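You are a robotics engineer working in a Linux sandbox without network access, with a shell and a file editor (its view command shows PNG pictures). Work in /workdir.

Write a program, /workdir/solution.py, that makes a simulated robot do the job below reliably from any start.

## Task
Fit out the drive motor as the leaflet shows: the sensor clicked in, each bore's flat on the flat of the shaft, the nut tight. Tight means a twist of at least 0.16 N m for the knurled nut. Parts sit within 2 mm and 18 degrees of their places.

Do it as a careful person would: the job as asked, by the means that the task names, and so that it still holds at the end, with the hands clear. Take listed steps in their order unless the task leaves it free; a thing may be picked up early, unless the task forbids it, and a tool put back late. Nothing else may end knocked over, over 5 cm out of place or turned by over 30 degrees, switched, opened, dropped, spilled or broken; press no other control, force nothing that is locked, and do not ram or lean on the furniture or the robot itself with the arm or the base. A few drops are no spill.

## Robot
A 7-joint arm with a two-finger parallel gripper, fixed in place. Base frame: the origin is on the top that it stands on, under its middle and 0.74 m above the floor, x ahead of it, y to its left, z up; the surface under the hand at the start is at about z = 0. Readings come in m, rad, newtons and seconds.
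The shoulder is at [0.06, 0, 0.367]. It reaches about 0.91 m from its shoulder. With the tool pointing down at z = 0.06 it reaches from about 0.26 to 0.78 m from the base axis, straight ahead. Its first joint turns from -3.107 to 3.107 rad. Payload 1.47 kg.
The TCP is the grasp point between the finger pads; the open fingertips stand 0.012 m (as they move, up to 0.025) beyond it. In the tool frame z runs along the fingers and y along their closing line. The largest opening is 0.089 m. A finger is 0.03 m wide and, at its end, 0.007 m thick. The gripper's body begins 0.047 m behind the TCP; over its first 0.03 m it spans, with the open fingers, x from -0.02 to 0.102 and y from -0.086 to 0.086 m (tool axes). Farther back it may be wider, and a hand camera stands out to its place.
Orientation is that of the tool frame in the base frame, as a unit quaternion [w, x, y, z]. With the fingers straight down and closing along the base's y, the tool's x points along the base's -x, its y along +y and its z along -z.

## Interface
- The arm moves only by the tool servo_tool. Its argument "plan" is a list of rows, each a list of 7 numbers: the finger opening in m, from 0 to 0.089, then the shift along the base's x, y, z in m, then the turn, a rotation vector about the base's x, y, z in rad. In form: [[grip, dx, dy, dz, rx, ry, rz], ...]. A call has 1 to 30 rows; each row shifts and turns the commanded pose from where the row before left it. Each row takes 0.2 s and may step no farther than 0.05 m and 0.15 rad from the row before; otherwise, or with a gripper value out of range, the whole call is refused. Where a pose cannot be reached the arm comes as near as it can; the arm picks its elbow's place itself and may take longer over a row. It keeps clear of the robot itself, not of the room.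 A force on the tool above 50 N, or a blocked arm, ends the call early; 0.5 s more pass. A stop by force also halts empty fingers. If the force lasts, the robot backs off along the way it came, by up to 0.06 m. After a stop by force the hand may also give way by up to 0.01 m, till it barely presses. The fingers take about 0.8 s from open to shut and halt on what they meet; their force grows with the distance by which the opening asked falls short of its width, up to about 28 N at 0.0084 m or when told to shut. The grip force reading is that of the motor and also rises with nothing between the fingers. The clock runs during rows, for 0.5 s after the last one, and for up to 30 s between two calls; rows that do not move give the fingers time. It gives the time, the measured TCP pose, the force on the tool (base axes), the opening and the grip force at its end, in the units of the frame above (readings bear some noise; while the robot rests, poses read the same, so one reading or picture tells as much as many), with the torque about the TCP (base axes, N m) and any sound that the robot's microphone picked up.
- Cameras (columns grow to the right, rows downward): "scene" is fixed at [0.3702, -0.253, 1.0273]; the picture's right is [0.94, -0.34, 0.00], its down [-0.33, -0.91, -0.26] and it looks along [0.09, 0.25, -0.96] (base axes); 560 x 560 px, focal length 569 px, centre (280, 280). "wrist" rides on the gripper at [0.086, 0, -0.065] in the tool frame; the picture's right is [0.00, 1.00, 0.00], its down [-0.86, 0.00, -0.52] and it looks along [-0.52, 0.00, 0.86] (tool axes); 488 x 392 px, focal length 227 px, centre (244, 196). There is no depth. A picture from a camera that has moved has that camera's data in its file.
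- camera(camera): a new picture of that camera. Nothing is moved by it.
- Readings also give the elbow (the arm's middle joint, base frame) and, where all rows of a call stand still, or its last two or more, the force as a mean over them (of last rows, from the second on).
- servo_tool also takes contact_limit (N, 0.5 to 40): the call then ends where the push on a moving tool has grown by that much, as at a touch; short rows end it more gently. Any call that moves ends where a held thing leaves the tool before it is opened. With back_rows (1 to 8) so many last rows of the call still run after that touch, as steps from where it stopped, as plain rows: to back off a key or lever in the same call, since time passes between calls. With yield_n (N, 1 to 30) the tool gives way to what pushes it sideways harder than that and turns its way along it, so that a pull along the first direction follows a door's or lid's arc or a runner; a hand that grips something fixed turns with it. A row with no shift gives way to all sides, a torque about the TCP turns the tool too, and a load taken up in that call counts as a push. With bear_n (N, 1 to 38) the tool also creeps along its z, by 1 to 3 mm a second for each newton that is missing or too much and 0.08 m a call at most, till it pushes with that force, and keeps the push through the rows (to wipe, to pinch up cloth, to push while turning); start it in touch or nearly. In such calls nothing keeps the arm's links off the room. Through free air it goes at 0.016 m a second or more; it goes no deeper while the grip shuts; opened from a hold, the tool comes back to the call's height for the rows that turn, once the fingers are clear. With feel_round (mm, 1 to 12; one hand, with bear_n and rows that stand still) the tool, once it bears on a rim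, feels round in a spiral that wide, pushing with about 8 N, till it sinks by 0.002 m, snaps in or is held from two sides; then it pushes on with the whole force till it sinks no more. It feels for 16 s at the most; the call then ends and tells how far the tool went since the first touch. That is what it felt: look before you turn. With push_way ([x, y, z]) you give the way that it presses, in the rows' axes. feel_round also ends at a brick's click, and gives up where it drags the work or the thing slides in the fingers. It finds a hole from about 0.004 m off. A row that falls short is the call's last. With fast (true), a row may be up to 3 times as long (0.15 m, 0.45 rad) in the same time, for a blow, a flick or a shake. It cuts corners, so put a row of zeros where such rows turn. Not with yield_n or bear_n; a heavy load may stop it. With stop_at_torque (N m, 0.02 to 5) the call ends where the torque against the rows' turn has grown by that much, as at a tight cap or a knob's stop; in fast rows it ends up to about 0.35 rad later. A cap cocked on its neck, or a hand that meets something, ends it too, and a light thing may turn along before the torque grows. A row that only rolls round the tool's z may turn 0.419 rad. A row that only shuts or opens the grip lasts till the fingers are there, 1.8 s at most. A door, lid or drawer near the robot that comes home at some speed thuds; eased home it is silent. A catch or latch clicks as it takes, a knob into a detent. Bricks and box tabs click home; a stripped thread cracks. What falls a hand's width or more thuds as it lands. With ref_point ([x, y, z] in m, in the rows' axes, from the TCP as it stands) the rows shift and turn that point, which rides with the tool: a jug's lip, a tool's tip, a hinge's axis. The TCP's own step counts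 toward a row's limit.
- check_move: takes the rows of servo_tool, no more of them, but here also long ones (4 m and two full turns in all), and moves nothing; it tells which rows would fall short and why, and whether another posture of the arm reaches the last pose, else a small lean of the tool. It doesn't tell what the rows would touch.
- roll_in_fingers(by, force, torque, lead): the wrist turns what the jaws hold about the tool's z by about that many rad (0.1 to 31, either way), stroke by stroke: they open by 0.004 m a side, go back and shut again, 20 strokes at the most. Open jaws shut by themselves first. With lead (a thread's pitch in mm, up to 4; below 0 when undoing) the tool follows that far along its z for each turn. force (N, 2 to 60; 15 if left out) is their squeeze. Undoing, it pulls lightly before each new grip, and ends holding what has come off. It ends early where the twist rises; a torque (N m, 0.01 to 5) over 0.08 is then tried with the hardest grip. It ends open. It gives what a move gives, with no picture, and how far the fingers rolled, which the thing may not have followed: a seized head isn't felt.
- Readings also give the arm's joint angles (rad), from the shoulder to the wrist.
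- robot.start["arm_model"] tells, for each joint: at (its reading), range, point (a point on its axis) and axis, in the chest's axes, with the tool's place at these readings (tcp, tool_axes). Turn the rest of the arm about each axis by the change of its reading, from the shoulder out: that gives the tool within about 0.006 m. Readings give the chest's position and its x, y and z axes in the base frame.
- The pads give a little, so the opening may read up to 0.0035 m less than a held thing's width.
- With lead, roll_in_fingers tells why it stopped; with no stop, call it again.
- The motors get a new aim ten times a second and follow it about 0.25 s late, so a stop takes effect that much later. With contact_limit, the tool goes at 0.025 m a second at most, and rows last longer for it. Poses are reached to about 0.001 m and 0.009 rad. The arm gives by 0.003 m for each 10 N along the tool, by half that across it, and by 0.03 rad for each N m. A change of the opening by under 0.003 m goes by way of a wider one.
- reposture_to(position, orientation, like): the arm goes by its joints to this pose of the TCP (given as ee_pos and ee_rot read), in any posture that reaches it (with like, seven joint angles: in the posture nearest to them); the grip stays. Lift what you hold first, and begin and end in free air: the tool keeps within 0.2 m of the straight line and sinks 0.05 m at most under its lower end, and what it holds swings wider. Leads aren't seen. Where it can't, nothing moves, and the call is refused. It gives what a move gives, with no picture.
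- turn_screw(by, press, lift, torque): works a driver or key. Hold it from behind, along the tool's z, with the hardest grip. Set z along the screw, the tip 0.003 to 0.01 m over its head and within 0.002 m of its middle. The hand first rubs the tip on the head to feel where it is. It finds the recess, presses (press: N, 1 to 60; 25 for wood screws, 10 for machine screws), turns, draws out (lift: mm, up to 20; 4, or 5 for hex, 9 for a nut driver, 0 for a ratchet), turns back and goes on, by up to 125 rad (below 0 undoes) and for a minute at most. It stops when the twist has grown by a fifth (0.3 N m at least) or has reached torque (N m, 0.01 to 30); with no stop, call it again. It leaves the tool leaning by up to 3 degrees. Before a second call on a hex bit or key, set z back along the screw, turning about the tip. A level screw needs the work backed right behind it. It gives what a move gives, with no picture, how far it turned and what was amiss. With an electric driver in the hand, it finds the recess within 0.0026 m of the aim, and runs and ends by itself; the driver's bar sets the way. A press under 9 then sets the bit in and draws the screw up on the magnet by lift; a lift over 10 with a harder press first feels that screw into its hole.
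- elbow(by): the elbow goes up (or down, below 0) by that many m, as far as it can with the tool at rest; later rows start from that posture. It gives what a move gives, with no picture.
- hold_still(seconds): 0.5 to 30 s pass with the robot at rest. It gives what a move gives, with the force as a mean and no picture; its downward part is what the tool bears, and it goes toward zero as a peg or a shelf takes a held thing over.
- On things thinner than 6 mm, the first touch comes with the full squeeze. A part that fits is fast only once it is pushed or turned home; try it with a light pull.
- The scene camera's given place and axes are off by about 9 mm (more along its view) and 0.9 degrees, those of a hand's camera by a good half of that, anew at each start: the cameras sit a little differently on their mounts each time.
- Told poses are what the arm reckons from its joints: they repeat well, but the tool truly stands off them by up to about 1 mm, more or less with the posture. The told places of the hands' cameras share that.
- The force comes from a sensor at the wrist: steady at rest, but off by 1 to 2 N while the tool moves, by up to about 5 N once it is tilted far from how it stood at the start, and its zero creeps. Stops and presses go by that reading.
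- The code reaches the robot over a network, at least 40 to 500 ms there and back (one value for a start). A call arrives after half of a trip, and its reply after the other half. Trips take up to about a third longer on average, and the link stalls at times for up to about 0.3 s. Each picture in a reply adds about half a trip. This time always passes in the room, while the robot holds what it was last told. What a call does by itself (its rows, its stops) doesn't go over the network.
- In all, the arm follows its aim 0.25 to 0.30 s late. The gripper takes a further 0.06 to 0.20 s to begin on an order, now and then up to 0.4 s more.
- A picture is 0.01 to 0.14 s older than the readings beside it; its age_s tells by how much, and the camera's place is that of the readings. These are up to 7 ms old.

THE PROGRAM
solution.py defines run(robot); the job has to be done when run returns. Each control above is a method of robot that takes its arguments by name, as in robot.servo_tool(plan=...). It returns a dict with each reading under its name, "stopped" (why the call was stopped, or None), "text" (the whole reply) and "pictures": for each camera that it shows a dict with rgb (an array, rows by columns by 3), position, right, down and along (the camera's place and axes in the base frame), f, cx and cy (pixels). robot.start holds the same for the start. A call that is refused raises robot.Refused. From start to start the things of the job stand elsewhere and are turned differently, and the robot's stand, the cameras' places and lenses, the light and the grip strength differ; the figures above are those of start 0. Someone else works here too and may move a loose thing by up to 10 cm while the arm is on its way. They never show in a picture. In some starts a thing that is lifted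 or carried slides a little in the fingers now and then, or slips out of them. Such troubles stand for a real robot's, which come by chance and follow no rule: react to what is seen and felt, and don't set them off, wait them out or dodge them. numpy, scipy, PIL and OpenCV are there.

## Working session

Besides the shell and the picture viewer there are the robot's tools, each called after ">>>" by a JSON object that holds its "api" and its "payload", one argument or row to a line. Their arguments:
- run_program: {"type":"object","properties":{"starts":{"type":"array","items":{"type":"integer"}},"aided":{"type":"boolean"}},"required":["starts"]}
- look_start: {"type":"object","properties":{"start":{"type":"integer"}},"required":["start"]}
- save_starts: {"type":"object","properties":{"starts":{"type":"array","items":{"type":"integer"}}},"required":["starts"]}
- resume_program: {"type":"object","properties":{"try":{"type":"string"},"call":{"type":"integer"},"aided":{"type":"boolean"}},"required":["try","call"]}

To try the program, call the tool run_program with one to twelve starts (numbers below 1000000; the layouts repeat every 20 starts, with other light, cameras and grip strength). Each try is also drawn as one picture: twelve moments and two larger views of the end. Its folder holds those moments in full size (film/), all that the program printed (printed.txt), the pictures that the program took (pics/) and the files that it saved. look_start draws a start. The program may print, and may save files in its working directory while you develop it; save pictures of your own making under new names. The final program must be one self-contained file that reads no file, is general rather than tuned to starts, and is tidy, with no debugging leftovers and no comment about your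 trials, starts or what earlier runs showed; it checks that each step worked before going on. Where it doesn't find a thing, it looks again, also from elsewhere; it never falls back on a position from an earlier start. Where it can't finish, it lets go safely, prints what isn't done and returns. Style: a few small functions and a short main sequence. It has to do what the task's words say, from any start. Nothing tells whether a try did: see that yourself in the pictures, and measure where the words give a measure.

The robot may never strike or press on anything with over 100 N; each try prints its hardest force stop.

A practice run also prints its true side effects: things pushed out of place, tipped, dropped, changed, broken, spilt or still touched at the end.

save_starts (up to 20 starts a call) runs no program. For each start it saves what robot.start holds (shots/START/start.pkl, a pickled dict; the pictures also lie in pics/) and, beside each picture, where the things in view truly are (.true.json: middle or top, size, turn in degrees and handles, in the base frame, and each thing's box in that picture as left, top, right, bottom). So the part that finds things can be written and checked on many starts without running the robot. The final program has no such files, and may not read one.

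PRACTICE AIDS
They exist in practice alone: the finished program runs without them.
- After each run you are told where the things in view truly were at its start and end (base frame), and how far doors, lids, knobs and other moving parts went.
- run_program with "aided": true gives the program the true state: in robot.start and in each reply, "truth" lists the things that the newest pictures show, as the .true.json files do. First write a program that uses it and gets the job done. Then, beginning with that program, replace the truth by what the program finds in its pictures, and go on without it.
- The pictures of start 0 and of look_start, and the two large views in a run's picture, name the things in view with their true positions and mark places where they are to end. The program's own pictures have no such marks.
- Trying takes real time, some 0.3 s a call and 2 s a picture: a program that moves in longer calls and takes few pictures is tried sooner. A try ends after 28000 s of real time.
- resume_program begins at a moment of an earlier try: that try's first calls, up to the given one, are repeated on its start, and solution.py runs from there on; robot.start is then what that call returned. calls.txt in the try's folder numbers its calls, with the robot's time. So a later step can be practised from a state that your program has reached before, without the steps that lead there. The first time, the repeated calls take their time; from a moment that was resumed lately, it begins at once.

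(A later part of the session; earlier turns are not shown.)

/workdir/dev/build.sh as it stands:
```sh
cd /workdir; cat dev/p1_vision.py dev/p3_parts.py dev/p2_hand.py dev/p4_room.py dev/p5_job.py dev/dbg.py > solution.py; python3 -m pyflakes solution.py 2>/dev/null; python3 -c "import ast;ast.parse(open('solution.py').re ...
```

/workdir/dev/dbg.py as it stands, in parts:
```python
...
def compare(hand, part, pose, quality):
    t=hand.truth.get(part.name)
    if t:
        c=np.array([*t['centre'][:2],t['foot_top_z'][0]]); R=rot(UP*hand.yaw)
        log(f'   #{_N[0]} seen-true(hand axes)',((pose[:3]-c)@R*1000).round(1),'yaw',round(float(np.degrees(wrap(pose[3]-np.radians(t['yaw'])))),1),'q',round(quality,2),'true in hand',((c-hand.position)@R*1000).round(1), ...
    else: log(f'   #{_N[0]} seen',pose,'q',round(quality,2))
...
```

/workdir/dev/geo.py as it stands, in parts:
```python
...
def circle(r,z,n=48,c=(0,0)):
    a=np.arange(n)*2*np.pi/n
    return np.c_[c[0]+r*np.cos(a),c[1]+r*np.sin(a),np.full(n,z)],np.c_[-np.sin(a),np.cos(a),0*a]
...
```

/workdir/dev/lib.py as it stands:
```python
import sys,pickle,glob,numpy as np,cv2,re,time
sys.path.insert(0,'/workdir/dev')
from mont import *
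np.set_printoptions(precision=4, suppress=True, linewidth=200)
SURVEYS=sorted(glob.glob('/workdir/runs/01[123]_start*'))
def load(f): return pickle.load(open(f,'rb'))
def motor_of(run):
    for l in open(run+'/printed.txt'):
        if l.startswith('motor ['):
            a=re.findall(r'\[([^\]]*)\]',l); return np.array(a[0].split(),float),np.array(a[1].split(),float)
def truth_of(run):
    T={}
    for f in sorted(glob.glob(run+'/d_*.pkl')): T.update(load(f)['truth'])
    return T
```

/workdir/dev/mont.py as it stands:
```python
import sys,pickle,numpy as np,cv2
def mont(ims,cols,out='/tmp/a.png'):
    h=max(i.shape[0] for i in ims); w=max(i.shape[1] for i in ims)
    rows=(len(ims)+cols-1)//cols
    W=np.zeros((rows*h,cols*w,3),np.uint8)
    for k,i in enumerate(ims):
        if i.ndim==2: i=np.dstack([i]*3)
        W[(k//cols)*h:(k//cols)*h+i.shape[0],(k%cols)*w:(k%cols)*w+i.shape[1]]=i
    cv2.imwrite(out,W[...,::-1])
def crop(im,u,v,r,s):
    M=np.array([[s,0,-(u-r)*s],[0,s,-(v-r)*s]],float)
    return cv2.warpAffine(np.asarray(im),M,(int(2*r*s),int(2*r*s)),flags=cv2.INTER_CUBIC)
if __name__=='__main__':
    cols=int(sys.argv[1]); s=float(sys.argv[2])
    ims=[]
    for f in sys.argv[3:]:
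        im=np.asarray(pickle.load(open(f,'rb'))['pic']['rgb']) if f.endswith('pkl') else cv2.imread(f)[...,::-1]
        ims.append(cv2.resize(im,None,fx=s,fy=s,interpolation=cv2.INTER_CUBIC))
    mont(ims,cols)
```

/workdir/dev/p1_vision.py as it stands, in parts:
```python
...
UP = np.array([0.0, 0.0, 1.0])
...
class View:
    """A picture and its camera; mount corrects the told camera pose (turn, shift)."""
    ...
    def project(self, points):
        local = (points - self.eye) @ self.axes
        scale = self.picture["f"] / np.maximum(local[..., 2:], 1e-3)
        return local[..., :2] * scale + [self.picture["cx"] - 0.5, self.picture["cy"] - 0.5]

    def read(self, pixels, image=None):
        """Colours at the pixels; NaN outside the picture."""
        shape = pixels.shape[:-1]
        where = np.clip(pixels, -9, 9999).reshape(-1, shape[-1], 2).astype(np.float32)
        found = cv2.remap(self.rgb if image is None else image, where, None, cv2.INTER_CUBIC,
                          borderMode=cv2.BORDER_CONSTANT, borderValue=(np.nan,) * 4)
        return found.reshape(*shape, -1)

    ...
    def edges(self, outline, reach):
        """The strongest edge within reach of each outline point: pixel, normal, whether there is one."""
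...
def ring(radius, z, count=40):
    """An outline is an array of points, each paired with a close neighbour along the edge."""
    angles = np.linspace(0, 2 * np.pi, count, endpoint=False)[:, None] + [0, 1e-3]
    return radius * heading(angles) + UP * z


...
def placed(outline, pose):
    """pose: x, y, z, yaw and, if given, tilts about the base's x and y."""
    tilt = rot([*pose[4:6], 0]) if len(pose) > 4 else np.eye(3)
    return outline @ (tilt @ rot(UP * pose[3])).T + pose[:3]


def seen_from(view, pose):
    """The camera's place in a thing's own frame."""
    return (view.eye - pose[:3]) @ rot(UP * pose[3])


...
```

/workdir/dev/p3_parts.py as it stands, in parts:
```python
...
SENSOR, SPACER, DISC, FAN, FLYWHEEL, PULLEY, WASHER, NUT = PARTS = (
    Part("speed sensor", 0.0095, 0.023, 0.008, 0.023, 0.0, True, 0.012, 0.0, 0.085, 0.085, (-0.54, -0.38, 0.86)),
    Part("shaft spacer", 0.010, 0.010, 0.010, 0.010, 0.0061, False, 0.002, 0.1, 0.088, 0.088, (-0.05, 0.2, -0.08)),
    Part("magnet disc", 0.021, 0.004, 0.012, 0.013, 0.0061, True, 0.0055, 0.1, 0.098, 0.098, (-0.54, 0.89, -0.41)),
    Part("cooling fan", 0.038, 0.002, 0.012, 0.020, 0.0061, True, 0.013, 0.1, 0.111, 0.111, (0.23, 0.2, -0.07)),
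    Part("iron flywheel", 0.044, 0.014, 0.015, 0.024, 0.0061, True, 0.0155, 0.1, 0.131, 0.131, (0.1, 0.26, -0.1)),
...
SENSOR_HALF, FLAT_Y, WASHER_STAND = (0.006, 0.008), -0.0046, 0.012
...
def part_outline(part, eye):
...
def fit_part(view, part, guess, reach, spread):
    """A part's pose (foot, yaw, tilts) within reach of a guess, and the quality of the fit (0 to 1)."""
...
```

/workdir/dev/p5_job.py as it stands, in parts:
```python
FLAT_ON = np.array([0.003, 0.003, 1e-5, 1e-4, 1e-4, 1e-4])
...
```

>>> {"api": "run_program", "payload": {
  "starts": [1,2,3],
  "aided": true
}}

```text
start 1: the program ran to its end; ended at 470 s after 214 calls; force stops 0; side effects: dm washer on the floor; picture: runs/015_start1/film.png
truly, at the start (base frame, m): shaft spacer middle [0.316, 0.187, 0.005], turned -177.0 degrees; magnet disc middle [0.714, -0.26, 0.007], turned -168.0 degrees; cooling fan middle [0.379, -0.229, 0.01], turned 64.0 degrees; iron flywheel middle [0.333, 0.076, 0.012], turned 16.0 degrees; belt pulley middle [0.588, -0.124, 0.01], turned -98.0 degrees; thrust washer middle [0.58, -0.255, 0.014], turned -45.0 degrees; speed sensor middle [0.548, 0.029, 0.012], turned 37.0 degrees; knurled nut middle [0.653, -0.045, 0.007], turned -41.0 degrees
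truly, at the end (base frame, m): iron flywheel middle [0.459, -0.064, 0.143], turned -46.0 degrees; belt pulley middle [0.459, -0.064, 0.165], turned -45.0 degrees; knurled nut middle [0.46, -0.064, 0.187], turned -43.0 degrees; motor leaflet middle [0.621, 0.209, 0.133], turned -45.0 degrees
as was asked; the commanded pose now lies on the row's line, as far along as the tool got
   felt: t=280.3 p=[0.4648, -0.0661, 0.1992] F=[-0.5, 0.3, 0.9] w=0.0256 q=[-0.6, 0.0, 0.4, 2.4, 0.0, 0.7, -0.0] the tool went since the first touch: [0.0017, -0.0003, -0.008] stopped in row 3: it sank and bears again, or is held from two sides; the commanded pose is now the measured one
   #49 seen [ 0.4586 -0.063   0.175  -0.157 ] q 0
knurled nut 0
   guess (array([ 0.6539, -0.0441]), np.float64(0.748)) (array([ 0.6528, -0.043 ]), np.float64(0.826)) (array([ 0.6524, -0.0442]), np.float64(0.753))
   plan knurled nut Grasp(position=array([ 0.6528, -0.043 ,  0.027 ]), yaw=np.float64(-0.07248181511209463), lean=0.0, width=0.03, direct=True) 0.0299
   #50 seen-true(hand axes) [-1.1  1.3 -0. ] yaw 36.8 q 0.91 true in hand [  0.4  -1.6 -76.7] -36.9 tilt 0
   plan knurled nut Grasp(position=array([ 0.652 , -0.0436,  0.027 ]), yaw=np.float64(-0.07248181511209463), lean=0.0, width=0.03, direct=True) 0.0299
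   gripped: t=298.3 p=[0.6524, -0.0435, 0.027] F=[-0.1, 0.1, 0.5] w=0.0295 q=[-0.3, 0.9, 0.3, 1.6, -0.4, 0.6, 0.2]
   #51 seen-true(hand axes) [-0.9  0.4 -0. ] yaw 36.8 q 0.67 true in hand [  0.6   0.5 -27. ] -36.9 tilt 0
   carried: t=306.5 p=[0.4586, -0.0642, 0.2267] F=[-0.4, 0.5, -0.5] w=0.0295 q=[-0.5, -0.1, 0.4, 2.4, 0.0, 0.8, -0.0]
   #52 seen-true(hand axes) [-1.   0.7  0.4] yaw 36.0 q -1 true in hand [  0.4   0.3 -27.7] -35.9 tilt 0
   #52 seen-true(hand axes) [-0.9  0.7  0.4] yaw 36.0 q 0.7 true in hand [  0.4   0.3 -27.7] -35.9 tilt 0
   off goal [-0.364  -0.1853  0.4455] -9.418546133948501e-05
   down 0.2113: t=309.4 p=[0.459, -0.0639, 0.2149] F=[-0.5, 0.5, 0.5] w=0.0295 q=[-0.5, -0.0, 0.4, 2.4, 0.0, 0.7, -0.0] stopped in row 4: the force on the tool changed by as much as was asked; the commanded pose now lies on the row's line, as far along as the tool got
   rolled: t=371.9 p=[0.4592, -0.0635, 0.2112] F=[-0.2, 0.1, -0.1] w=0.0448 q=[-0.2, -0.0, 0.1, 2.4, -0.0, 0.7, 2.6] fingers rolled: 18.326 strokes: 7
   rolled: t=432.4 p=[0.459, -0.064, 0.2078] F=[-0.6, 0.1, -0.1] w=0.0448 q=[-0.1, -0.0, -0.0, 2.4, -0.0, 0.7, 2.6] fingers rolled: 15.708 strokes: 6
   rolled: t=465.9 p=[0.4597, -0.0636, 0.2072] F=[-0.6, 0.0, 0.0] w=0.0452 q=[-0.1, -0.0, -0.1, 2.4, -0.0, 0.7, -1.0] fingers rolled: 3.578 strokes: 4 stopped: the twist at the wrist rose to the torque asked for
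   #54 seen-true(hand axes) [-0.2  1.7 -1. ] yaw 34.0 q 0 true in hand [ -0.7  -0.9 -54.8] -90.2 tilt 0

start 2: the program ran to its end; ended at 513 s after 257 calls; force stops 0; side effects: none; picture: runs/015_start2/film.png
truly, at the start (base frame, m): shaft spacer middle [0.342, -0.328, 0.005], turned -87.0 degrees; magnet disc middle [0.47, -0.074, 0.007], turned 10.0 degrees; cooling fan middle [0.689, -0.369, 0.01], turned 12.0 degrees; iron flywheel middle [0.27, -0.254, 0.012], turned 20.0 degrees; belt pulley middle [0.258, -0.103, 0.01], turned -17.0 degrees; thrust washer middle [0.509, -0.325, 0.014], turned -45.0 degrees; speed sensor middle [0.362, -0.288, 0.012], turned -151.0 degrees; knurled nut middle [0.211, -0.002, 0.007], turned -31.0 degrees; motor leaflet middle [0.537, 0.069, 0.133], turned -43.0 degrees
truly, at the end (base frame, m): cooling fan middle [0.389, -0.134, 0.121], turned -45.0 degrees; iron flywheel middle [0.389, -0.134, 0.143], turned -44.0 degrees; belt pulley middle [0.389, -0.134, 0.165], turned -44.0 degrees; knurled nut middle [0.389, -0.134, 0.187], turned -53.0 degrees; motor leaflet middle [0.537, 0.069, 0.133], turned -43.0 degrees
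  -0.4 -0.3] yaw 29.0 q -1 true in hand [ -8.2  -0.1 -30.7] -29.0 tilt 0
   #60 seen-true(hand axes) [ 1.1 -0.3 -0.3] yaw 29.0 q 0.64 true in hand [ -8.2  -0.1 -30.7] -29.0 tilt 0
   set down: t=327.0 p=[0.2145, -0.2615, 0.0305] F=[-0.7, 0.0, 0.1] w=0.0297 q=[-1.0, 0.4, -0.0, 2.5, 0.0, 0.5, 0.0]
knurled nut 1
   plan knurled nut Grasp(position=array([ 0.2091, -0.2553,  0.027 ]), yaw=np.float64(-1.0422759151789216), lean=0.0, width=0.03, direct=True) 0.0648
   #61 seen-true(hand axes) [ 0.4  0.4 -0. ] yaw 30.3 q 0.67 true in hand [ -0.5   0.7 -77. ] -30.3 tilt 0
   plan knurled nut Grasp(position=array([ 0.2105, -0.2551,  0.027 ]), yaw=np.float64(-1.0422759151789216), lean=0.0, width=0.03, direct=True) 0.0646
   gripped: t=339.7 p=[0.2099, -0.2536, 0.027] F=[-0.5, 0.9, 0.5] w=0.0297 q=[-1.0, 0.4, -0.0, 2.8, 0.0, -0.1, -0.0]
   #62 seen-true(hand axes) [ 0.4  0.1 -0. ] yaw 30.3 q 0.69 true in hand [  1.3  -0.6 -27. ] -30.3 tilt 0
   carried: t=346.3 p=[0.3867, -0.1347, 0.2259] F=[-0.3, 0.3, -0.2] w=0.0297 q=[-0.6, -0.2, 0.3, 2.6, 0.1, 0.8, -0.1]
   #63 seen-true(hand axes) [-0.4 -1.2 -0.1] yaw 29.5 q -1 true in hand [  1.3   0.2 -26.9] -29.4 tilt 0
   #63 seen-true(hand axes) [-0.4 -1.2 -0.1] yaw 29.5 q 0.69 true in hand [  1.3   0.2 -26.9] -29.4 tilt 0
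   off goal [-1.8638 -0.6344 -0.1319] -0.22755567938524499
   down 0.2110: t=348.9 p=[0.3892, -0.1342, 0.2193] F=[-0.3, 0.3, -0.5] w=0.0297 q=[-0.6, -0.2, 0.3, 2.6, 0.1, 0.7, -0.1] stopped in row 4: the force on the tool changed by as much as was asked; the commanded pose now lies on the row's line, as far along as the tool got
   felt: t=356.4 p=[0.3883, -0.1342, 0.2141] F=[-1.0, 0.1, 0.6] w=0.0297 q=[-0.6, -0.2, 0.3, 2.6, 0.1, 0.7, -0.0] the tool went since the first touch: [-0.0009, 0.0004, -0.005] stopped in row 3: it sank and bears again, or is held from two sides; the commanded pose is now the measured one
   rolled: t=422.6 p=[0.3891, -0.1342, 0.2109] F=[0.0, 0.7, 0.6] w=0.0448 q=[-1.5, -0.5, 1.2, 2.6, 0.6, 0.8, 3.1] fingers rolled: 19.199 strokes: 7
   rolled: t=484.1 p=[0.389, -0.1347, 0.2082] F=[0.3, 0.4, 0.7] w=0.0448 q=[-1.6, -0.5, 1.2, 2.6, 0.6, 0.8, 3.1] fingers rolled: 15.708 strokes: 6
   rolled: t=509.7 p=[0.3884, -0.1346, 0.2076] F=[-0.2, 0.3, 0.7] w=0.0448 q=[-1.1, -0.3, 0.8, 2.6, 0.3, 0.7, 2.1] fingers rolled: 2.548 strokes: 3 stopped: the twist at the wrist rose to the torque asked for
   #65 seen-true(hand axes) [ 0.5  1.2 -1. ] yaw 30.7 q 0 true in hand [  0.3  -0.4 -55.3] 101.9 tilt 0

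start 3: the program ran to its end; ended at 215 s after 167 calls; force stops 0; side effects: none; picture: runs/015_start3/film.png
truly, at the start (base frame, m): shaft spacer middle [0.195, -0.103, 0.005], turned -77.0 degrees; magnet disc middle [0.392, -0.575, 0.007], turned 106.0 degrees; cooling fan middle [0.42, -0.268, 0.01], turned -172.0 degrees; iron flywheel middle [0.145, -0.317, 0.012], turned -103.0 degrees; belt pulley middle [0.388, -0.104, 0.01], turned 124.0 degrees; thrust washer middle [0.23, -0.54, 0.014], turned -90.0 degrees; speed sensor middle [0.309, -0.186, 0.012], turned -60.0 degrees; knurled nut middle [0.212, -0.204, 0.007], turned -69.0 degrees
truly, at the end (base frame, m): magnet disc middle [0.392, -0.575, 0.007], turned 106.0 degrees; cooling fan middle [0.42, -0.268, 0.01], turned -172.0 degrees; iron flywheel middle [0.145, -0.317, 0.012], turned -103.0 degrees; belt pulley middle [0.388, -0.104, 0.01], turned 124.0 degrees; thrust washer middle [0.23, -0.54, 0.014], turned -90.0 degrees; speed sensor middle [0.28, -0.351, 0.097], turned -90.0 degrees; knurled nut middle [0.212, -0.204, 0.007], turned -69.0 degrees; motor leaflet middle [0.606, -0.402, 0.133], turned -91.0 degrees
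   plan knurled nut Grasp(position=array([ 0.3095, -0.1836,  0.027 ]), yaw=np.float64(5.386799239903896), lean=0.0, width=0.03, direct=True) 0.0161
   #14 seen-true(hand axes) [-0.4  1.3 -0. ] yaw -0.5 q 0.9 true in hand [  2.1  -1.3 -77.2] -8.8 tilt 0
   plan speed sensor Grasp(position=array([ 0.3098, -0.1849,  0.037 ]), yaw=np.float64(-1.0565460637784576), lean=0.0, width=0.016, direct=True) 0.0255
   #15 seen-true(hand axes) [-0.3  1.3 -0. ] yaw -0.3 q 1.0 true in hand [  1.   -0.5 -86.1] 0.5 tilt 0
   plan speed sensor Grasp(position=array([ 0.31 , -0.185,  0.037]), yaw=np.float64(-1.0522000206287798), lean=0.0, width=0.016, direct=True) 0.0251
   gripped: t=57.7 p=[0.3096, -0.1848, 0.0362] F=[0.0, -0.2, 0.1] w=0.0161 q=[-0.5, 0.4, -0.0, 2.8, 0.4, 0.0, 0.1]
   #16 seen-true(hand axes) [ 0.   1.3 -0. ] yaw -0.3 q 0.58 true in hand [  0.4   0.2 -36.2] 0.2 tilt 0
   carried: t=65.0 p=[0.2791, -0.3495, 0.1336] F=[0.1, -0.2, -0.1] w=0.0161 q=[-0.5, 0.2, -0.5, 2.5, 0.2, 0.5, 0.4]
   #17 seen-true(hand axes) [-0.4  1.2  0.2] yaw -0.1 q -1 true in hand [  0.5  -0.1 -36.6] -0.0 tilt 1
   #17 seen-true(hand axes) [-0.3  0.8  0.2] yaw -0.1 q 0.5 true in hand [  0.5  -0.1 -36.6] -0.0 tilt 1
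   off goal [-1.2214  0.9568 -0.8184] 0.23423690891631463
   down 0.1194: t=68.2 p=[0.2803, -0.3518, 0.1286] F=[0.2, 0.9, 1.4] w=0.0161 q=[-0.5, 0.2, -0.5, 2.4, 0.2, 0.5, 0.4] stopped in row 4: the force on the tool changed by as much as was asked; the commanded pose now lies on the row's line, as far along as the tool got
   felt: t=71.4 p=[0.2803, -0.3506, 0.1215] F=[0.0, -0.2, 0.4] w=0.0161 q=[-0.5, 0.3, -0.5, 2.4, 0.2, 0.5, 0.4] the tool went since the first touch: [-0.0005, 0.0012, -0.0065] heard: snap stopped in row 3: it sank and bears again, or is held from two sides; the commanded pose is now the measured one
   #19 seen-true(hand axes) [-0.4  1.   0. ] yaw -0.3 q 0 true in hand [  0.7   0.8 -84.5] 0.5 tilt 0
shaft spacer 0
   guess (array([ 0.1971, -0.1015]), np.float64(0.409)) (array([ 0.1964, -0.1004]), np.float64(0.295))
   plan shaft spacer Grasp(position=array([ 0.2017, -0.1033,  0.0295]), yaw=np.float64(-0.37544892228422483), lean=-0.2, width=0.02, direct=False) 0.0145
   #20 seen-true(hand axes) [64.9 16.2  0. ] yaw 40.5 q 0.0 true in hand [-89.8 -19.6 -78.7] -55.4 tilt 0
shaft spacer 1
   guess
shaft spacer 2
   guess
shaft spacer 3
   guess
shaft spacer 4
   guess
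shaft spacer 5
   guess
shaft spacer 6
   guess
shaft spacer 7
   guess
Not done: shaft spacer
```

```bash
cd /workdir; cat > dev/show.sh <<'E'
grep -v "^   plan" $1/printed.txt | sed -e 's/the force on the tool changed by as much as was asked/TOUCH/; s/; the commanded pose.*//; s/(hand axes)//; s/the tool went since the first touch/went/; s/it sank and bears again, or is held from two sides/SANK/; s/np.float64//g; s/array//g' | cut -c1-${2:-210}
E
sh dev/show.sh runs/015_start1 230 | tail -62 | head -48; ls runs/015_start3 | head -40
```

```text
   down 0.1490: t=138.2 p=[0.4592, -0.0663, 0.1485] F=[0.1, 0.3, 0.4] w=0.0236 q=[-0.4, 0.1, 0.2, 2.5, 0.1, 0.6, -2.0]
   #29 seen-true [1.  0.3 0. ] yaw 2.3 q 0 true in hand [   2.5   -0.6 -137.1] -146.2 tilt 0
cooling fan 0
   guess (([ 0.3782, -0.226 ]), (0.991)) (([ 0.3782, -0.2267]), (0.996)) (([ 0.3804, -0.2282]), (0.988))
   #30 seen-true [-1.8  0.6  0. ] yaw 0.0 q 0.67 true in hand [  3.   -0.9 -88.1] 99.3 tilt 0
   gripped: t=156.9 p=[0.3782, -0.2272, 0.038] F=[0.1, 0.2, 0.2] w=0.0239 q=[-0.8, 0.5, 0.1, 2.5, -0.2, 0.2, 0.2]
   #31 seen-true [-2.1 -0.   0. ] yaw 0.0 q 0.5 true in hand [  1.9   0.4 -38. ] 99.3 tilt 0
   carried: t=165.4 p=[0.4583, -0.0628, 0.2368] F=[-0.1, 0.2, -0.1] w=0.0239 q=[-0.9, -0.1, 0.8, 2.4, 0.1, 0.8, 2.3]
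   #32 seen-true [ 0.3 -1.3  0.1] yaw 0.2 q -1 true in hand [  0.4  -0.  -37.8] 99.1 tilt 0
   #32 seen-true [ 0.2 -1.3  0.1] yaw 0.0 q 0.41 true in hand [  0.4  -0.  -37.8] 99.1 tilt 0
   off goal [-1.5318  0.9632  0.141 ] -0.26965636769252466
   down 0.1490: t=172.1 p=[0.4601, -0.0632, 0.1492] F=[0.3, 0.2, 0.6] w=0.0239 q=[-0.9, 0.2, 0.8, 2.5, -0.2, 0.6, 2.5] stopped in row 22: TOUCH
   #34 seen-true [ 0.6 -1.6  0. ] yaw 0.3 q 0 true in hand [  -0.2    0.6 -124. ] 99.1 tilt 0
iron flywheel 0
   guess (([0.3308, 0.077 ]), (0.913)) (([0.3304, 0.0764]), (0.939)) (([0.3282, 0.078 ]), (0.992))
   #35 seen-true [-0.7  1.3 -0. ] yaw -3.0 q 0.72 true in hand [  3.5  -2.9 -90.3] -0.2 tilt 0
   gripped: t=192.5 p=[0.3318, 0.076, 0.0401] F=[0.2, 1.1, 1.6] w=0.0301 q=[0.1, 0.3, -0.0, 2.8, -0.7, 0.0, 0.6]
   #36 seen-true [-1.4  1.1 -0. ] yaw 0.0 q 0.69 true in hand [  1.2  -0.3 -40.1] -0.4 tilt 0
   carried: t=202.7 p=[0.458, -0.0635, 0.2383] F=[0.1, 0.2, -5.7] w=0.0301 q=[-0.7, -0.1, 0.5, 2.4, 0.1, 0.8, 0.6]
   #37 seen-true [-1.5  0.5  0.3] yaw -0.0 q -1 true in hand [  0.4  -0.4 -40.3] -0.3 tilt 0
   #37 seen-true [-1.6  0.4  0.3] yaw 1.0 q 0.59 true in hand [  0.4  -0.4 -40.3] -0.3 tilt 0
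   off goal [-1.4195  0.4613 -0.6928] 0.730343632307464
   down 0.1694: t=207.4 p=[0.4591, -0.0638, 0.1918] F=[0.1, 1.0, -5.4] w=0.0301 q=[-0.7, 0.0, 0.5, 2.5, -0.0, 0.7, 0.6] stopped in row 14: TOUCH
   felt: t=219.4 p=[0.4583, -0.0626, 0.171] F=[2.4, -0.7, -4.0] w=0.0301 q=[-0.7, 0.1, 0.5, 2.5, -0.1, 0.6, 0.7] went: [-0.0009, 0.0011, 0.0] stopped in row 3: SANK
   #39 seen-true [-1.   0.4  0. ] yaw 1.3 q 0 true in hand [   1.6   -0.5 -103.7] -0.3 tilt 0
belt pulley 0
   guess (([ 0.5899, -0.1241]), (0.692)) (([ 0.5882, -0.1227]), (0.602)) (([ 0.5884, -0.1242]), (0.65))
   #40 seen-true [-1.3  1.   0. ] yaw 2.0 q 0.83 true in hand [ -1.9  -0.9 -79.4] -84.7 tilt 0
   gripped: t=236.2 p=[0.5863, -0.1224, 0.029] F=[-0.2, 0.0, 0.2] w=0.0281 q=[-0.5, 0.8, 0.3, 1.9, -0.4, 0.5, 0.3]
   #41 seen-true [-1.9  0.6  0. ] yaw 0.0 q 0.81 true in hand [  2.8   0.  -29. ] -84.7 tilt 0
   carried: t=244.2 p=[0.4584, -0.0637, 0.2279] F=[-0.3, 0.1, -0.8] w=0.0281 q=[-0.6, -0.1, 0.5, 2.4, 0.1, 0.8, -0.9]
   #42 seen-true [-0.2  0.7  0.4] yaw 0.2 q -1 true in hand [  2.3   0.3 -28.9] -84.9 tilt 0
   #42 seen-true [-0.2  0.6  0.4] yaw 0.0 q 0.84 true in hand [  2.3   0.3 -28.9] -84.9 tilt 0
   off goal [0.8744 1.3846 0.3855] -0.26965636769252466
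   down 0.1817: t=248.9 p=[0.4577, -0.0654, 0.1838] F=[-0.1, 0.3, 0.8] w=0.0281 q=[-0.6, 0.0, 0.5, 2.5, -0.0, 0.6, -0.9] stopped in row 12: TOUCH
   #44 seen-true [0.3 1.  0. ] yaw -0.7 q 0 true in hand [  1.7   0.4 -79.7] -84.3 tilt 0
thrust washer 0
   guess (([ 0.5779, -0.2501]), (0.963)) (([ 0.5762, -0.2507]), (0.953)) (([ 0.5764, -0.2522]), (0.984))
   #45 seen-true [ -8.6  -0.3 -12. ] yaw 19.0 q 0.36 true in hand [  4.6  -1.1 -73.2] -19.0 tilt 0
   gripped: t=266.1 p=[0.5728, -0.2514, 0.0276] F=[0.0, 0.0, 3.1] w=0.0256 q=[-0.6, 0.8, 0.2, 1.8, -0.3, 0.6, 0.2]
   #46 seen-true [-12.8   1.1 -12. ] yaw 19.0 q 0.33 true in hand [  8.   -0.1 -15.6] -19.0 tilt 0
   carried: t=272.9 p=[0.464, -0.0641, 0.2268] F=[-0.2, -0.1, -0.2] w=0.0256 q=[-0.6, -0.1, 0.4, 2.4, 0.0, 0.8, -0.0]
   #47 seen-true [-12.7   0.7 -11.8] yaw 18.9 q -1 true in hand [  8.    0.4 -15.8] -19.1 tilt 0
   #47 seen-true [-11.5   0.8 -11.8] yaw 18.9 q 0.28 true in hand [  8.    0.4 -15.8] -19.1 tilt 0
   off goal [2.1622 0.588  0.1898] -0.07098064317421336
   down 0.2027: t=276.2 p=[0.4619, -0.065, 0.2096] F=[-0.3, 0.1, -0.2] w=0.0256 q=[-0.6, -0.0, 0.4, 2.4, 0.0, 0.7, -0.0] stopped in row 7: TOUCH
   felt: t=280.3 p=[0.4648, -0.0661, 0.1992] F=[-0.5, 0.3, 0.9] w=0.0256 q=[-0.6, 0.0, 0.4, 2.4, 0.0, 0.7, -0.0] went: [0.0017, -0.0003, -0.008] stopped in row 3: SANK
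   #49 seen [ 0.4586 -0.063   0.175  -0.157 ] q 0
calls.txt
d_001_scene_find_motor.pkl
d_002_wrist_find_motor.pkl
d_003_wrist_find_motor.pkl
d_004_wrist_find_motor.pkl
d_005_wrist_find_motor.pkl
d_006_wrist_find_motor.pkl
d_007_wrist_find_motor.pkl
d_008_wrist_survey.pkl
d_009_wrist_survey.pkl
d_010_wrist_survey.pkl
d_011_wrist_survey.pkl
d_012_wrist_survey.pkl
d_013_wrist_survey.pkl
d_014_wrist_locate.pkl
d_015_wrist_locate.pkl
d_016_wrist_look.pkl
d_017_wrist_look.pkl
d_018_wrist_fit_on.pkl
d_019_wrist_fit_on.pkl
d_020_wrist_locate.pkl
d_021_wrist_survey.pkl
d_022_wrist_survey.pkl
d_023_wrist_survey.pkl
d_024_wrist_survey.pkl
d_025_wrist_survey.pkl
d_026_wrist_survey.pkl
d_027_wrist_survey.pkl
d_028_wrist_survey.pkl
d_029_wrist_survey.pkl
d_030_wrist_survey.pkl
d_031_wrist_survey.pkl
d_032_wrist_survey.pkl
d_033_wrist_survey.pkl
d_034_wrist_survey.pkl
d_035_wrist_survey.pkl
d_036_wrist_survey.pkl
d_037_wrist_survey.pkl
d_038_wrist_survey.pkl
d_039_wrist_survey.pkl
```

View /workdir/runs/015_start1/film.png

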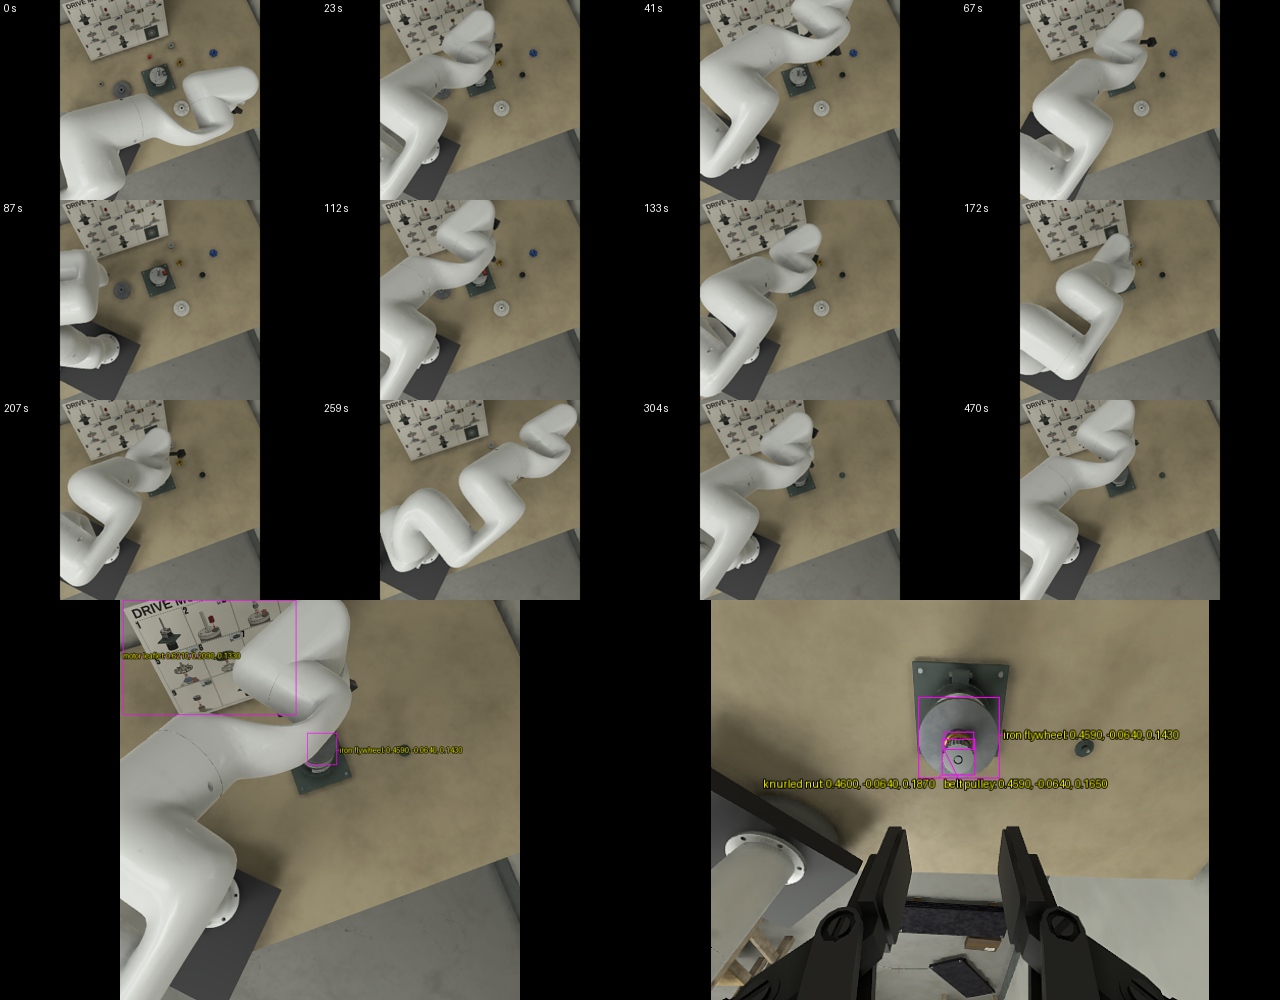

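```bash
cd /workdir && cat >> dev/lib.py <<'E'
def build():
    import re
    src=''.join(open(f'/workdir/dev/{n}.py').read() for n in ('p1_vision','p3_parts','p2_hand','p4_room','p5_job'))
    exec(re.sub(r'.*# dbg\n','',src),globals())
def true_pose(t): return np.array([*t['centre'][:2],t['foot_top_z'][0],np.radians(t['yaw']),0,0])
def overlay(view,outline,centre,r=40,s=5,colour=(0,255,0)):
    u,v=view.project(np.asarray(centre)); im=np.ascontiguousarray(crop(view.picture['rgb'],u,v,r,s))
    if outline is not None:
        for p in view.project(outline[:,0]): cv2.circle(im,(int(round((p[0]-u+r)*s)),int(round((p[1]-v+r)*s))),1,colour,-1)
    return im
E
python3 - <<'E'
exec(open('dev/lib.py').read()); build()
ims=[]
for f in ['015_start1/d_045','015_start1/d_046','015_start1/d_047','014_start0/d_080','014_start0/d_081','014_start0/d_082','014_start0/d_083','014_start0/d_084']+[g[5:-4] for g in sorted(glob.glob('runs/015_start2/d_*')) if load(g)['part']=='thrust washer'][:4]:
    d=load(glob.glob('runs/'+f+'*')[0]); v=View(d['pic'],d['mount']); p=true_pose(d['truth']['thrust washer'])
    p2,q=fit_part(v,WASHER,p,0.003,FLAT_ON); print(f,((p2-p)[:3]*1000).round(1),q)
    ims.append(overlay(v,placed(part_outline(WASHER,seen_from(v,p2)),p2),p[:3],36,5))
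mont(ims,4)
mont([load(f)['pic']['rgb'] for f in sorted(glob.glob('runs/015_start3/d_02[0-6]*'))],3,'/tmp/b.png')
print(load(glob.glob('runs/015_start3/d_020*')[0])['truth'].get('shaft spacer'))
E
```

```text
015_start1/d_045 [-1.1  1.2 -0. ] 0.328125
015_start1/d_046 [-1.   1.5 -0. ] 0.625
015_start1/d_047 [-1.3  0.5 -0. ] 0.609375
014_start0/d_080 [ 0.3  0.9 -0. ] 0.546875
014_start0/d_081 [ 0.2  0.9 -0. ] 0.546875
014_start0/d_082 [-0.4  1.1 -0. ] 0.734375
014_start0/d_083 [-1.4  1.5  0. ] 0.4375
014_start0/d_084 [ 0.2  0.7 -0. ] 0.796875
015_start2/d_053_wrist_locate [ 0.3 -1.5 -0. ] 0.375
015_start2/d_054_wrist_look [ 0.4 -1.  -0. ] 0.46875
015_start2/d_055_wrist_look [ 0.9 -0.9 -0. ] 0.640625
015_start2/d_056_wrist_fit_on [ 0.3 -0.8 -0. ] 0.375
{'name': 'shaft spacer', 'centre': [0.121, -0.092, 0.005], 'size': [0.02, 0.02, 0.01], 'yaw': -77.0, 'tilt': 0, 'foot_top_z': [0.0, 0.01]}
```

View /tmp/a.png

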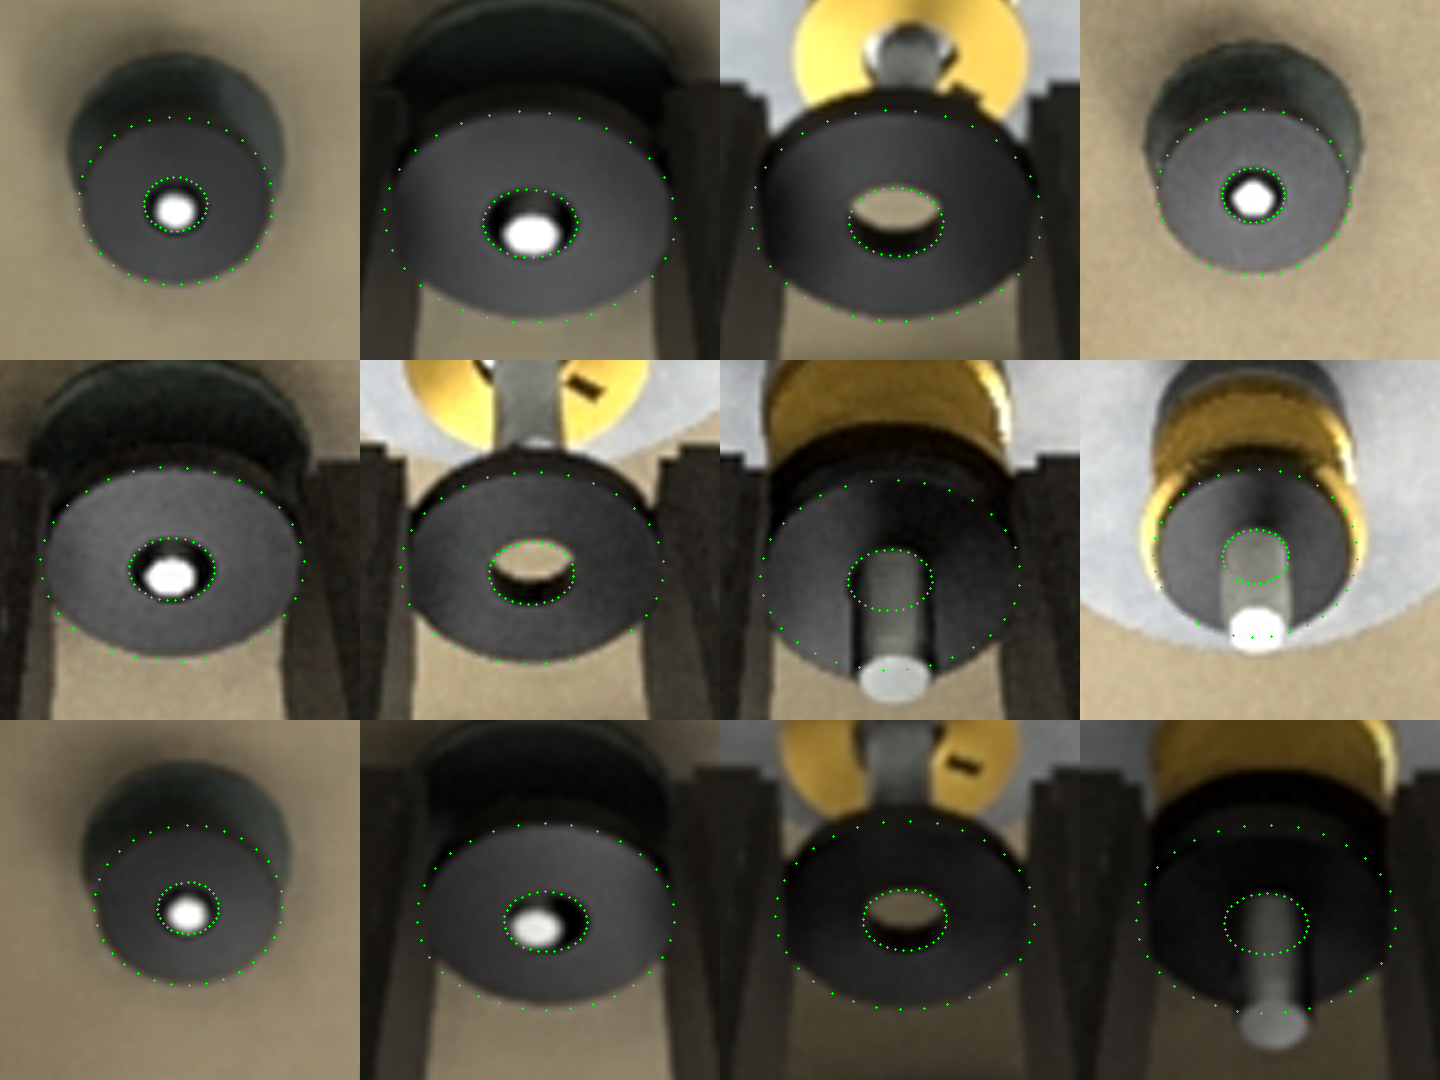

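View /tmp/b.png

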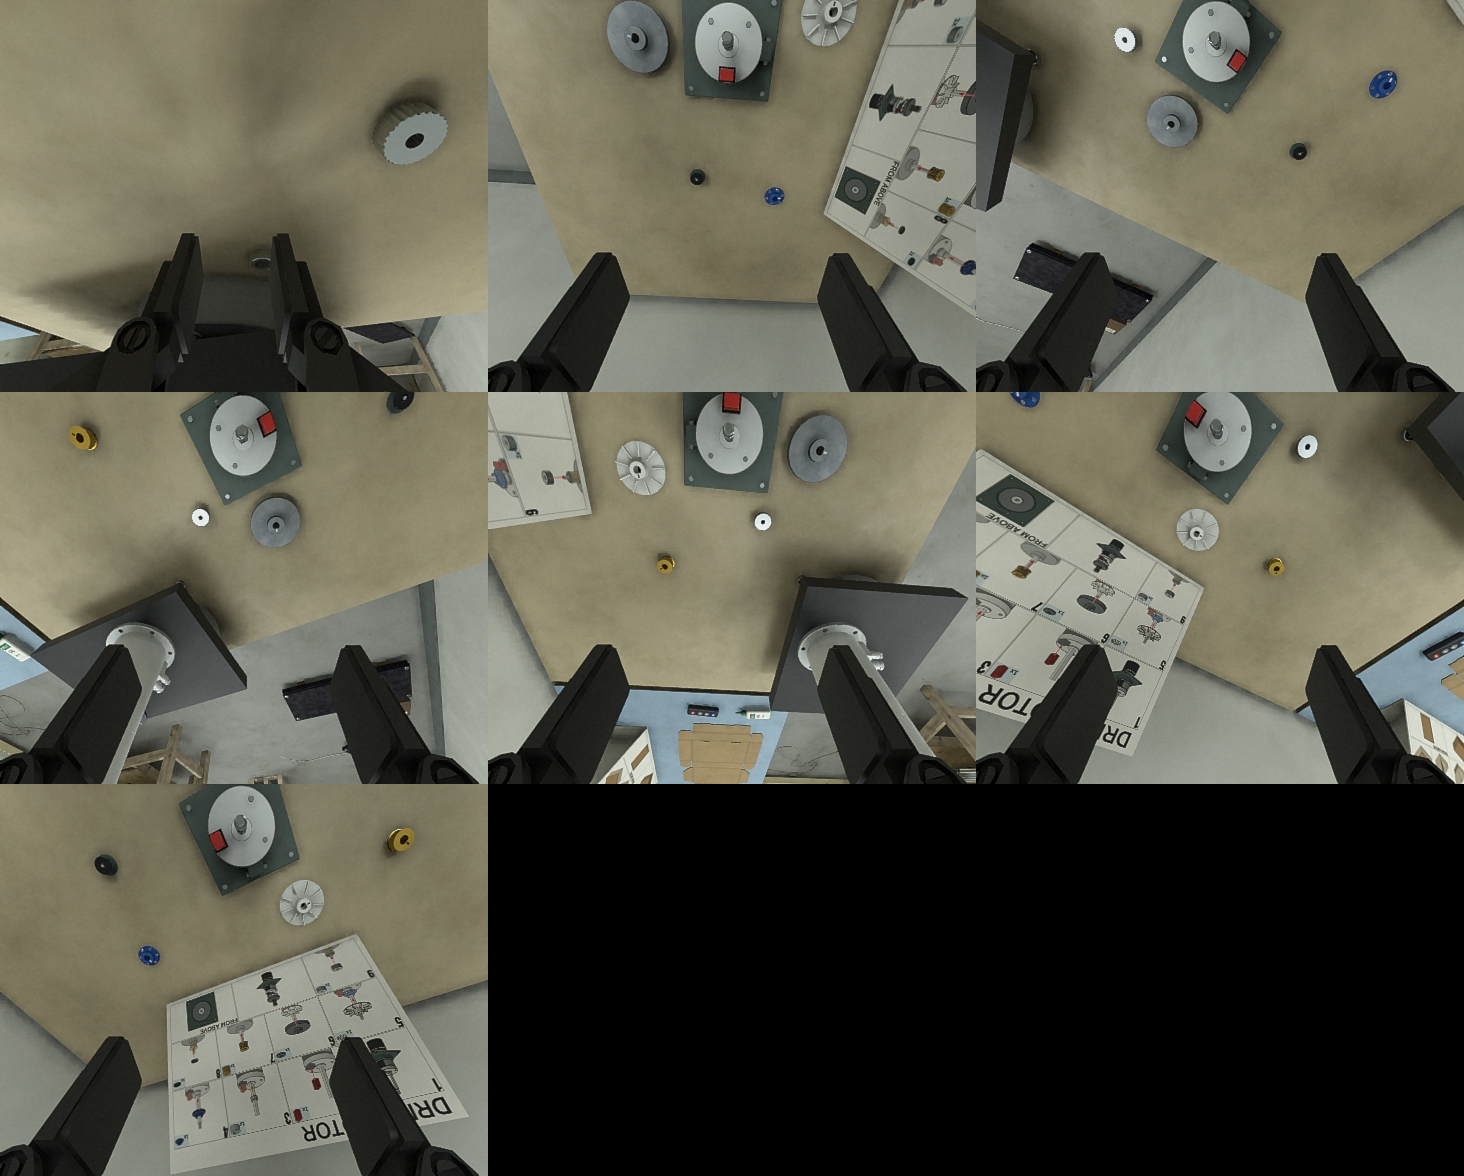

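```bash
cd /workdir && cat > /tmp/cal.py <<'E'
exec(open('dev/lib.py').read()); build()
from collections import defaultdict
res=defaultdict(list)
names={p.name:p for p in PARTS}
for f in sorted(glob.glob('runs/01[45]_*/d_*wrist*.pkl')):
    d=load(f)
    if d['tag'] not in('locate','pick','look') or d['part'] not in d['truth']: continue
    part=names[d['part']]
    if part is SENSOR: continue
    v=View(d['pic'],d['mount']); p=true_pose(d['truth'][part.name])
    if np.linalg.norm(p[:2]-d['read']['ee_pos'][:2])>0.03 or p[2]>0.05: continue
    p2,q=fit_part(v,part,p,0.003,FLAT_ON)
    rings=[('hub',part.hub,part.height),('bore',part.bore,part.height)]+([('rim',part.rim,part.deck)] if part.rim>part.hub else [])
    row=[]
    for nm,r,z in rings:
        o=ring(r,z,64)
        if nm=='bore' and part.keyed: o=o[o[:,0,1]>FLAT_Y+0.0008]
        px,n,found=v.edges(placed(o,p2),1.5)
        def m(x):
            pts=o[:,0]*[1+x[2]/r,1+x[2]/r,1]
            return ((v.project(placed(pts,p2)+[x[0],x[1],0])-px)*n).sum(1)[found]
        if found.sum()<10: continue
        x=least_squares(m,np.zeros(3),loss='cauchy',f_scale=0.3,x_scale=1e-3).x
        e=(v.eye-p2[:3])[:2]; e/=np.linalg.norm(e)
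        res[part.name,nm,d['tag']=='locate'].append([x[:2]@e*1000,(r+x[2])*1000,(abs(m(x))<0.5).sum()/len(o)])
for k in sorted(res): a=np.array(res[k]); print(k,len(a),np.median(a,0).round(2),a.std(0).round(2))
E
python3 /tmp/cal.py; python3 - <<'E'
exec(open('dev/lib.py').read()); build()
for t in truth_of('runs/015_start2').values(): print(t)
E
```

```text
('belt pulley', 'bore', False) 5 [-0.05  6.02  1.  ] [0.03 0.06 0.  ]
('belt pulley', 'bore', True) 6 [-0.04  5.88  1.  ] [0.08 0.1  0.  ]
('belt pulley', 'hub', False) 5 [ 0.1  14.75  0.77] [0.08 0.16 0.05]
('belt pulley', 'hub', True) 6 [ 0.07 14.84  0.98] [0.2  0.18 0.09]
('cooling fan', 'bore', False) 4 [-0.02  6.1   1.  ] [0.02 0.05 0.  ]
('cooling fan', 'bore', True) 6 [-0.08  6.    1.  ] [0.07 0.05 0.  ]
('cooling fan', 'hub', False) 4 [ 0.05 11.59  0.65] [0.06 0.11 0.06]
('cooling fan', 'hub', True) 6 [ 0.03 11.83  0.93] [0.05 0.04 0.04]
('cooling fan', 'rim', False) 4 [ 0.11 38.54  0.2 ] [0.44 0.44 0.06]
('cooling fan', 'rim', True) 6 [-0.21 39.09  0.7 ] [0.08 0.08 0.17]
('iron flywheel', 'bore', False) 7 [-0.13  6.    1.  ] [0.09 0.06 0.  ]
('iron flywheel', 'bore', True) 7 [-0.22  5.87  1.  ] [0.04 0.08 0.  ]
('iron flywheel', 'hub', False) 7 [ 0.07 14.77  0.64] [0.13 0.09 0.07]
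('iron flywheel', 'hub', True) 7 [ 0.13 14.83  0.73] [0.17 0.21 0.1 ]
('iron flywheel', 'rim', False) 7 [ 0.99 43.49  0.45] [0.12 0.1  0.15]
('iron flywheel', 'rim', True) 7 [ 0.64 43.48  0.84] [0.11 0.08 0.07]
('knurled nut', 'bore', False) 5 [-0.05  3.97  1.  ] [0.04 0.09 0.  ]
('knurled nut', 'bore', True) 4 [-0.02  3.83  1.  ] [0.11 0.04 0.  ]
('knurled nut', 'hub', False) 5 [ 0.1  14.42  0.72] [0.14 0.11 0.11]
('knurled nut', 'hub', True) 4 [ 0.21 14.72  0.97] [0.18 0.16 0.04]
('magnet disc', 'bore', False) 6 [-0.01  6.06  1.  ] [0.03 0.04 0.01]
('magnet disc', 'bore', True) 11 [-0.21  5.96  1.  ] [0.06 0.03 0.  ]
('magnet disc', 'hub', False) 6 [ 0.07 11.83  0.65] [0.13 0.08 0.2 ]
('magnet disc', 'hub', True) 11 [ 0.12 11.7   0.75] [0.11 0.08 0.08]
('magnet disc', 'rim', False) 6 [ 0.33 21.13  0.3 ] [0.26 0.15 0.09]
('magnet disc', 'rim', True) 11 [ 0.67 21.15  0.67] [0.23 0.08 0.06]
('shaft spacer', 'bore', False) 4 [-0.03  6.12  1.  ] [0.03 0.07 0.01]
('shaft spacer', 'bore', True) 4 [-0.19  5.97  1.  ] [0.02 0.1  0.  ]
('shaft spacer', 'hub', False) 4 [0.16 9.72 0.91] [0.05 0.06 0.1 ]
('shaft spacer', 'hub', True) 4 [0.15 9.85 0.92] [0.08 0.07 0.08]
('thrust washer', 'bore', False) 3 [0.2  4.   0.66] [0.06 0.09 0.08]
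('thrust washer', 'bore', True) 7 [0.03 3.47 0.25] [0.5  0.52 0.13]
('thrust washer', 'hub', False) 3 [ 0.24 12.63  0.77] [0.04 0.04 0.02]
('thrust washer', 'hub', True) 8 [-0.06 13.    0.8 ] [0.16 0.14 0.02]
{'name': 'shaft spacer', 'centre': [0.389, -0.134, 0.093], 'size': [0.02, 0.02, 0.01], 'yaw': -55.0, 'tilt': 0, 'foot_top_z': [0.088, 0.098]}
{'name': 'magnet disc', 'centre': [0.389, -0.134, 0.104], 'size': [0.042, 0.042, 0.013], 'yaw': -41.0, 'tilt': 0, 'foot_top_z': [0.098, 0.111]}
{'name': 'cooling fan', 'centre': [0.389, -0.134, 0.121], 'size': [0.077, 0.078, 0.02], 'yaw': -45.0, 'tilt': 0, 'foot_top_z': [0.111, 0.131]}
{'name': 'iron flywheel', 'centre': [0.389, -0.134, 0.143], 'size': [0.087, 0.088, 0.024], 'yaw': -44.0, 'tilt': 0, 'foot_top_z': [0.131, 0.155]}
{'name': 'belt pulley', 'centre': [0.389, -0.134, 0.165], 'size': [0.028, 0.028, 0.02], 'yaw': -44.0, 'tilt': 0, 'foot_top_z': [0.155, 0.175]}
{'name': 'thrust washer', 'centre': [0.389, -0.134, 0.177], 'size': [0.026, 0.026, 0.004], 'yaw': -34.0, 'tilt': 0, 'foot_top_z': [0.175, 0.179]}
{'name': 'speed sensor', 'centre': [0.411, -0.156, 0.097], 'size': [0.012, 0.016, 0.023], 'yaw': 136.0, 'tilt': 0, 'foot_top_z': [0.085, 0.108]}
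{'name': 'knurled nut', 'centre': [0.389, -0.134, 0.187], 'size': [0.03, 0.03, 0.014], 'yaw': -53.0, 'tilt': 0, 'foot_top_z': [0.18, 0.194]}
{'name': 'motor leaflet', 'centre': [0.537, 0.069, 0.133], 'size': [0.42, 0.193, 0.265], 'yaw': -43.0, 'tilt': 0, 'foot_top_z': [0.0, 0.265]}
```

```bash
cd /workdir && python3 - <<'E'
exec(open('dev/lib.py').read()); build()
names={p.name:p for p in PARTS}
rows={0:[],1:[],2:[]}
for part in PARTS[1:]:
    fs=[f for f in sorted(glob.glob('runs/015_start2/d_*wrist*.pkl')) if load(f)['part']==part.name and load(f)['tag'] in('locate','look','fit_on')]
    sel=[[f for f in fs if 'locate' in f][-1],[f for f in fs if '_look' in f][-1],fs[-1]]
    for k,f in enumerate(sel):
        d=load(f); v=View(d['pic'],d['mount']); p=true_pose(d['truth'][part.name])
        p2,q=fit_part(v,part,p,0.003,FLAT_ON)
        r=np.linalg.norm(v.project(p[:3]+v.axes[:,0]*part.rim)-v.project(p[:3]))*1.45
        rows[k].append(overlay(v,placed(part_outline(part,seen_from(v,p2)),p2),p[:3]+UP*part.height/2,r,105/r)[:208,:208])
mont(rows[0]+rows[1]+rows[2],7)
E
```

```text
(no output)
```

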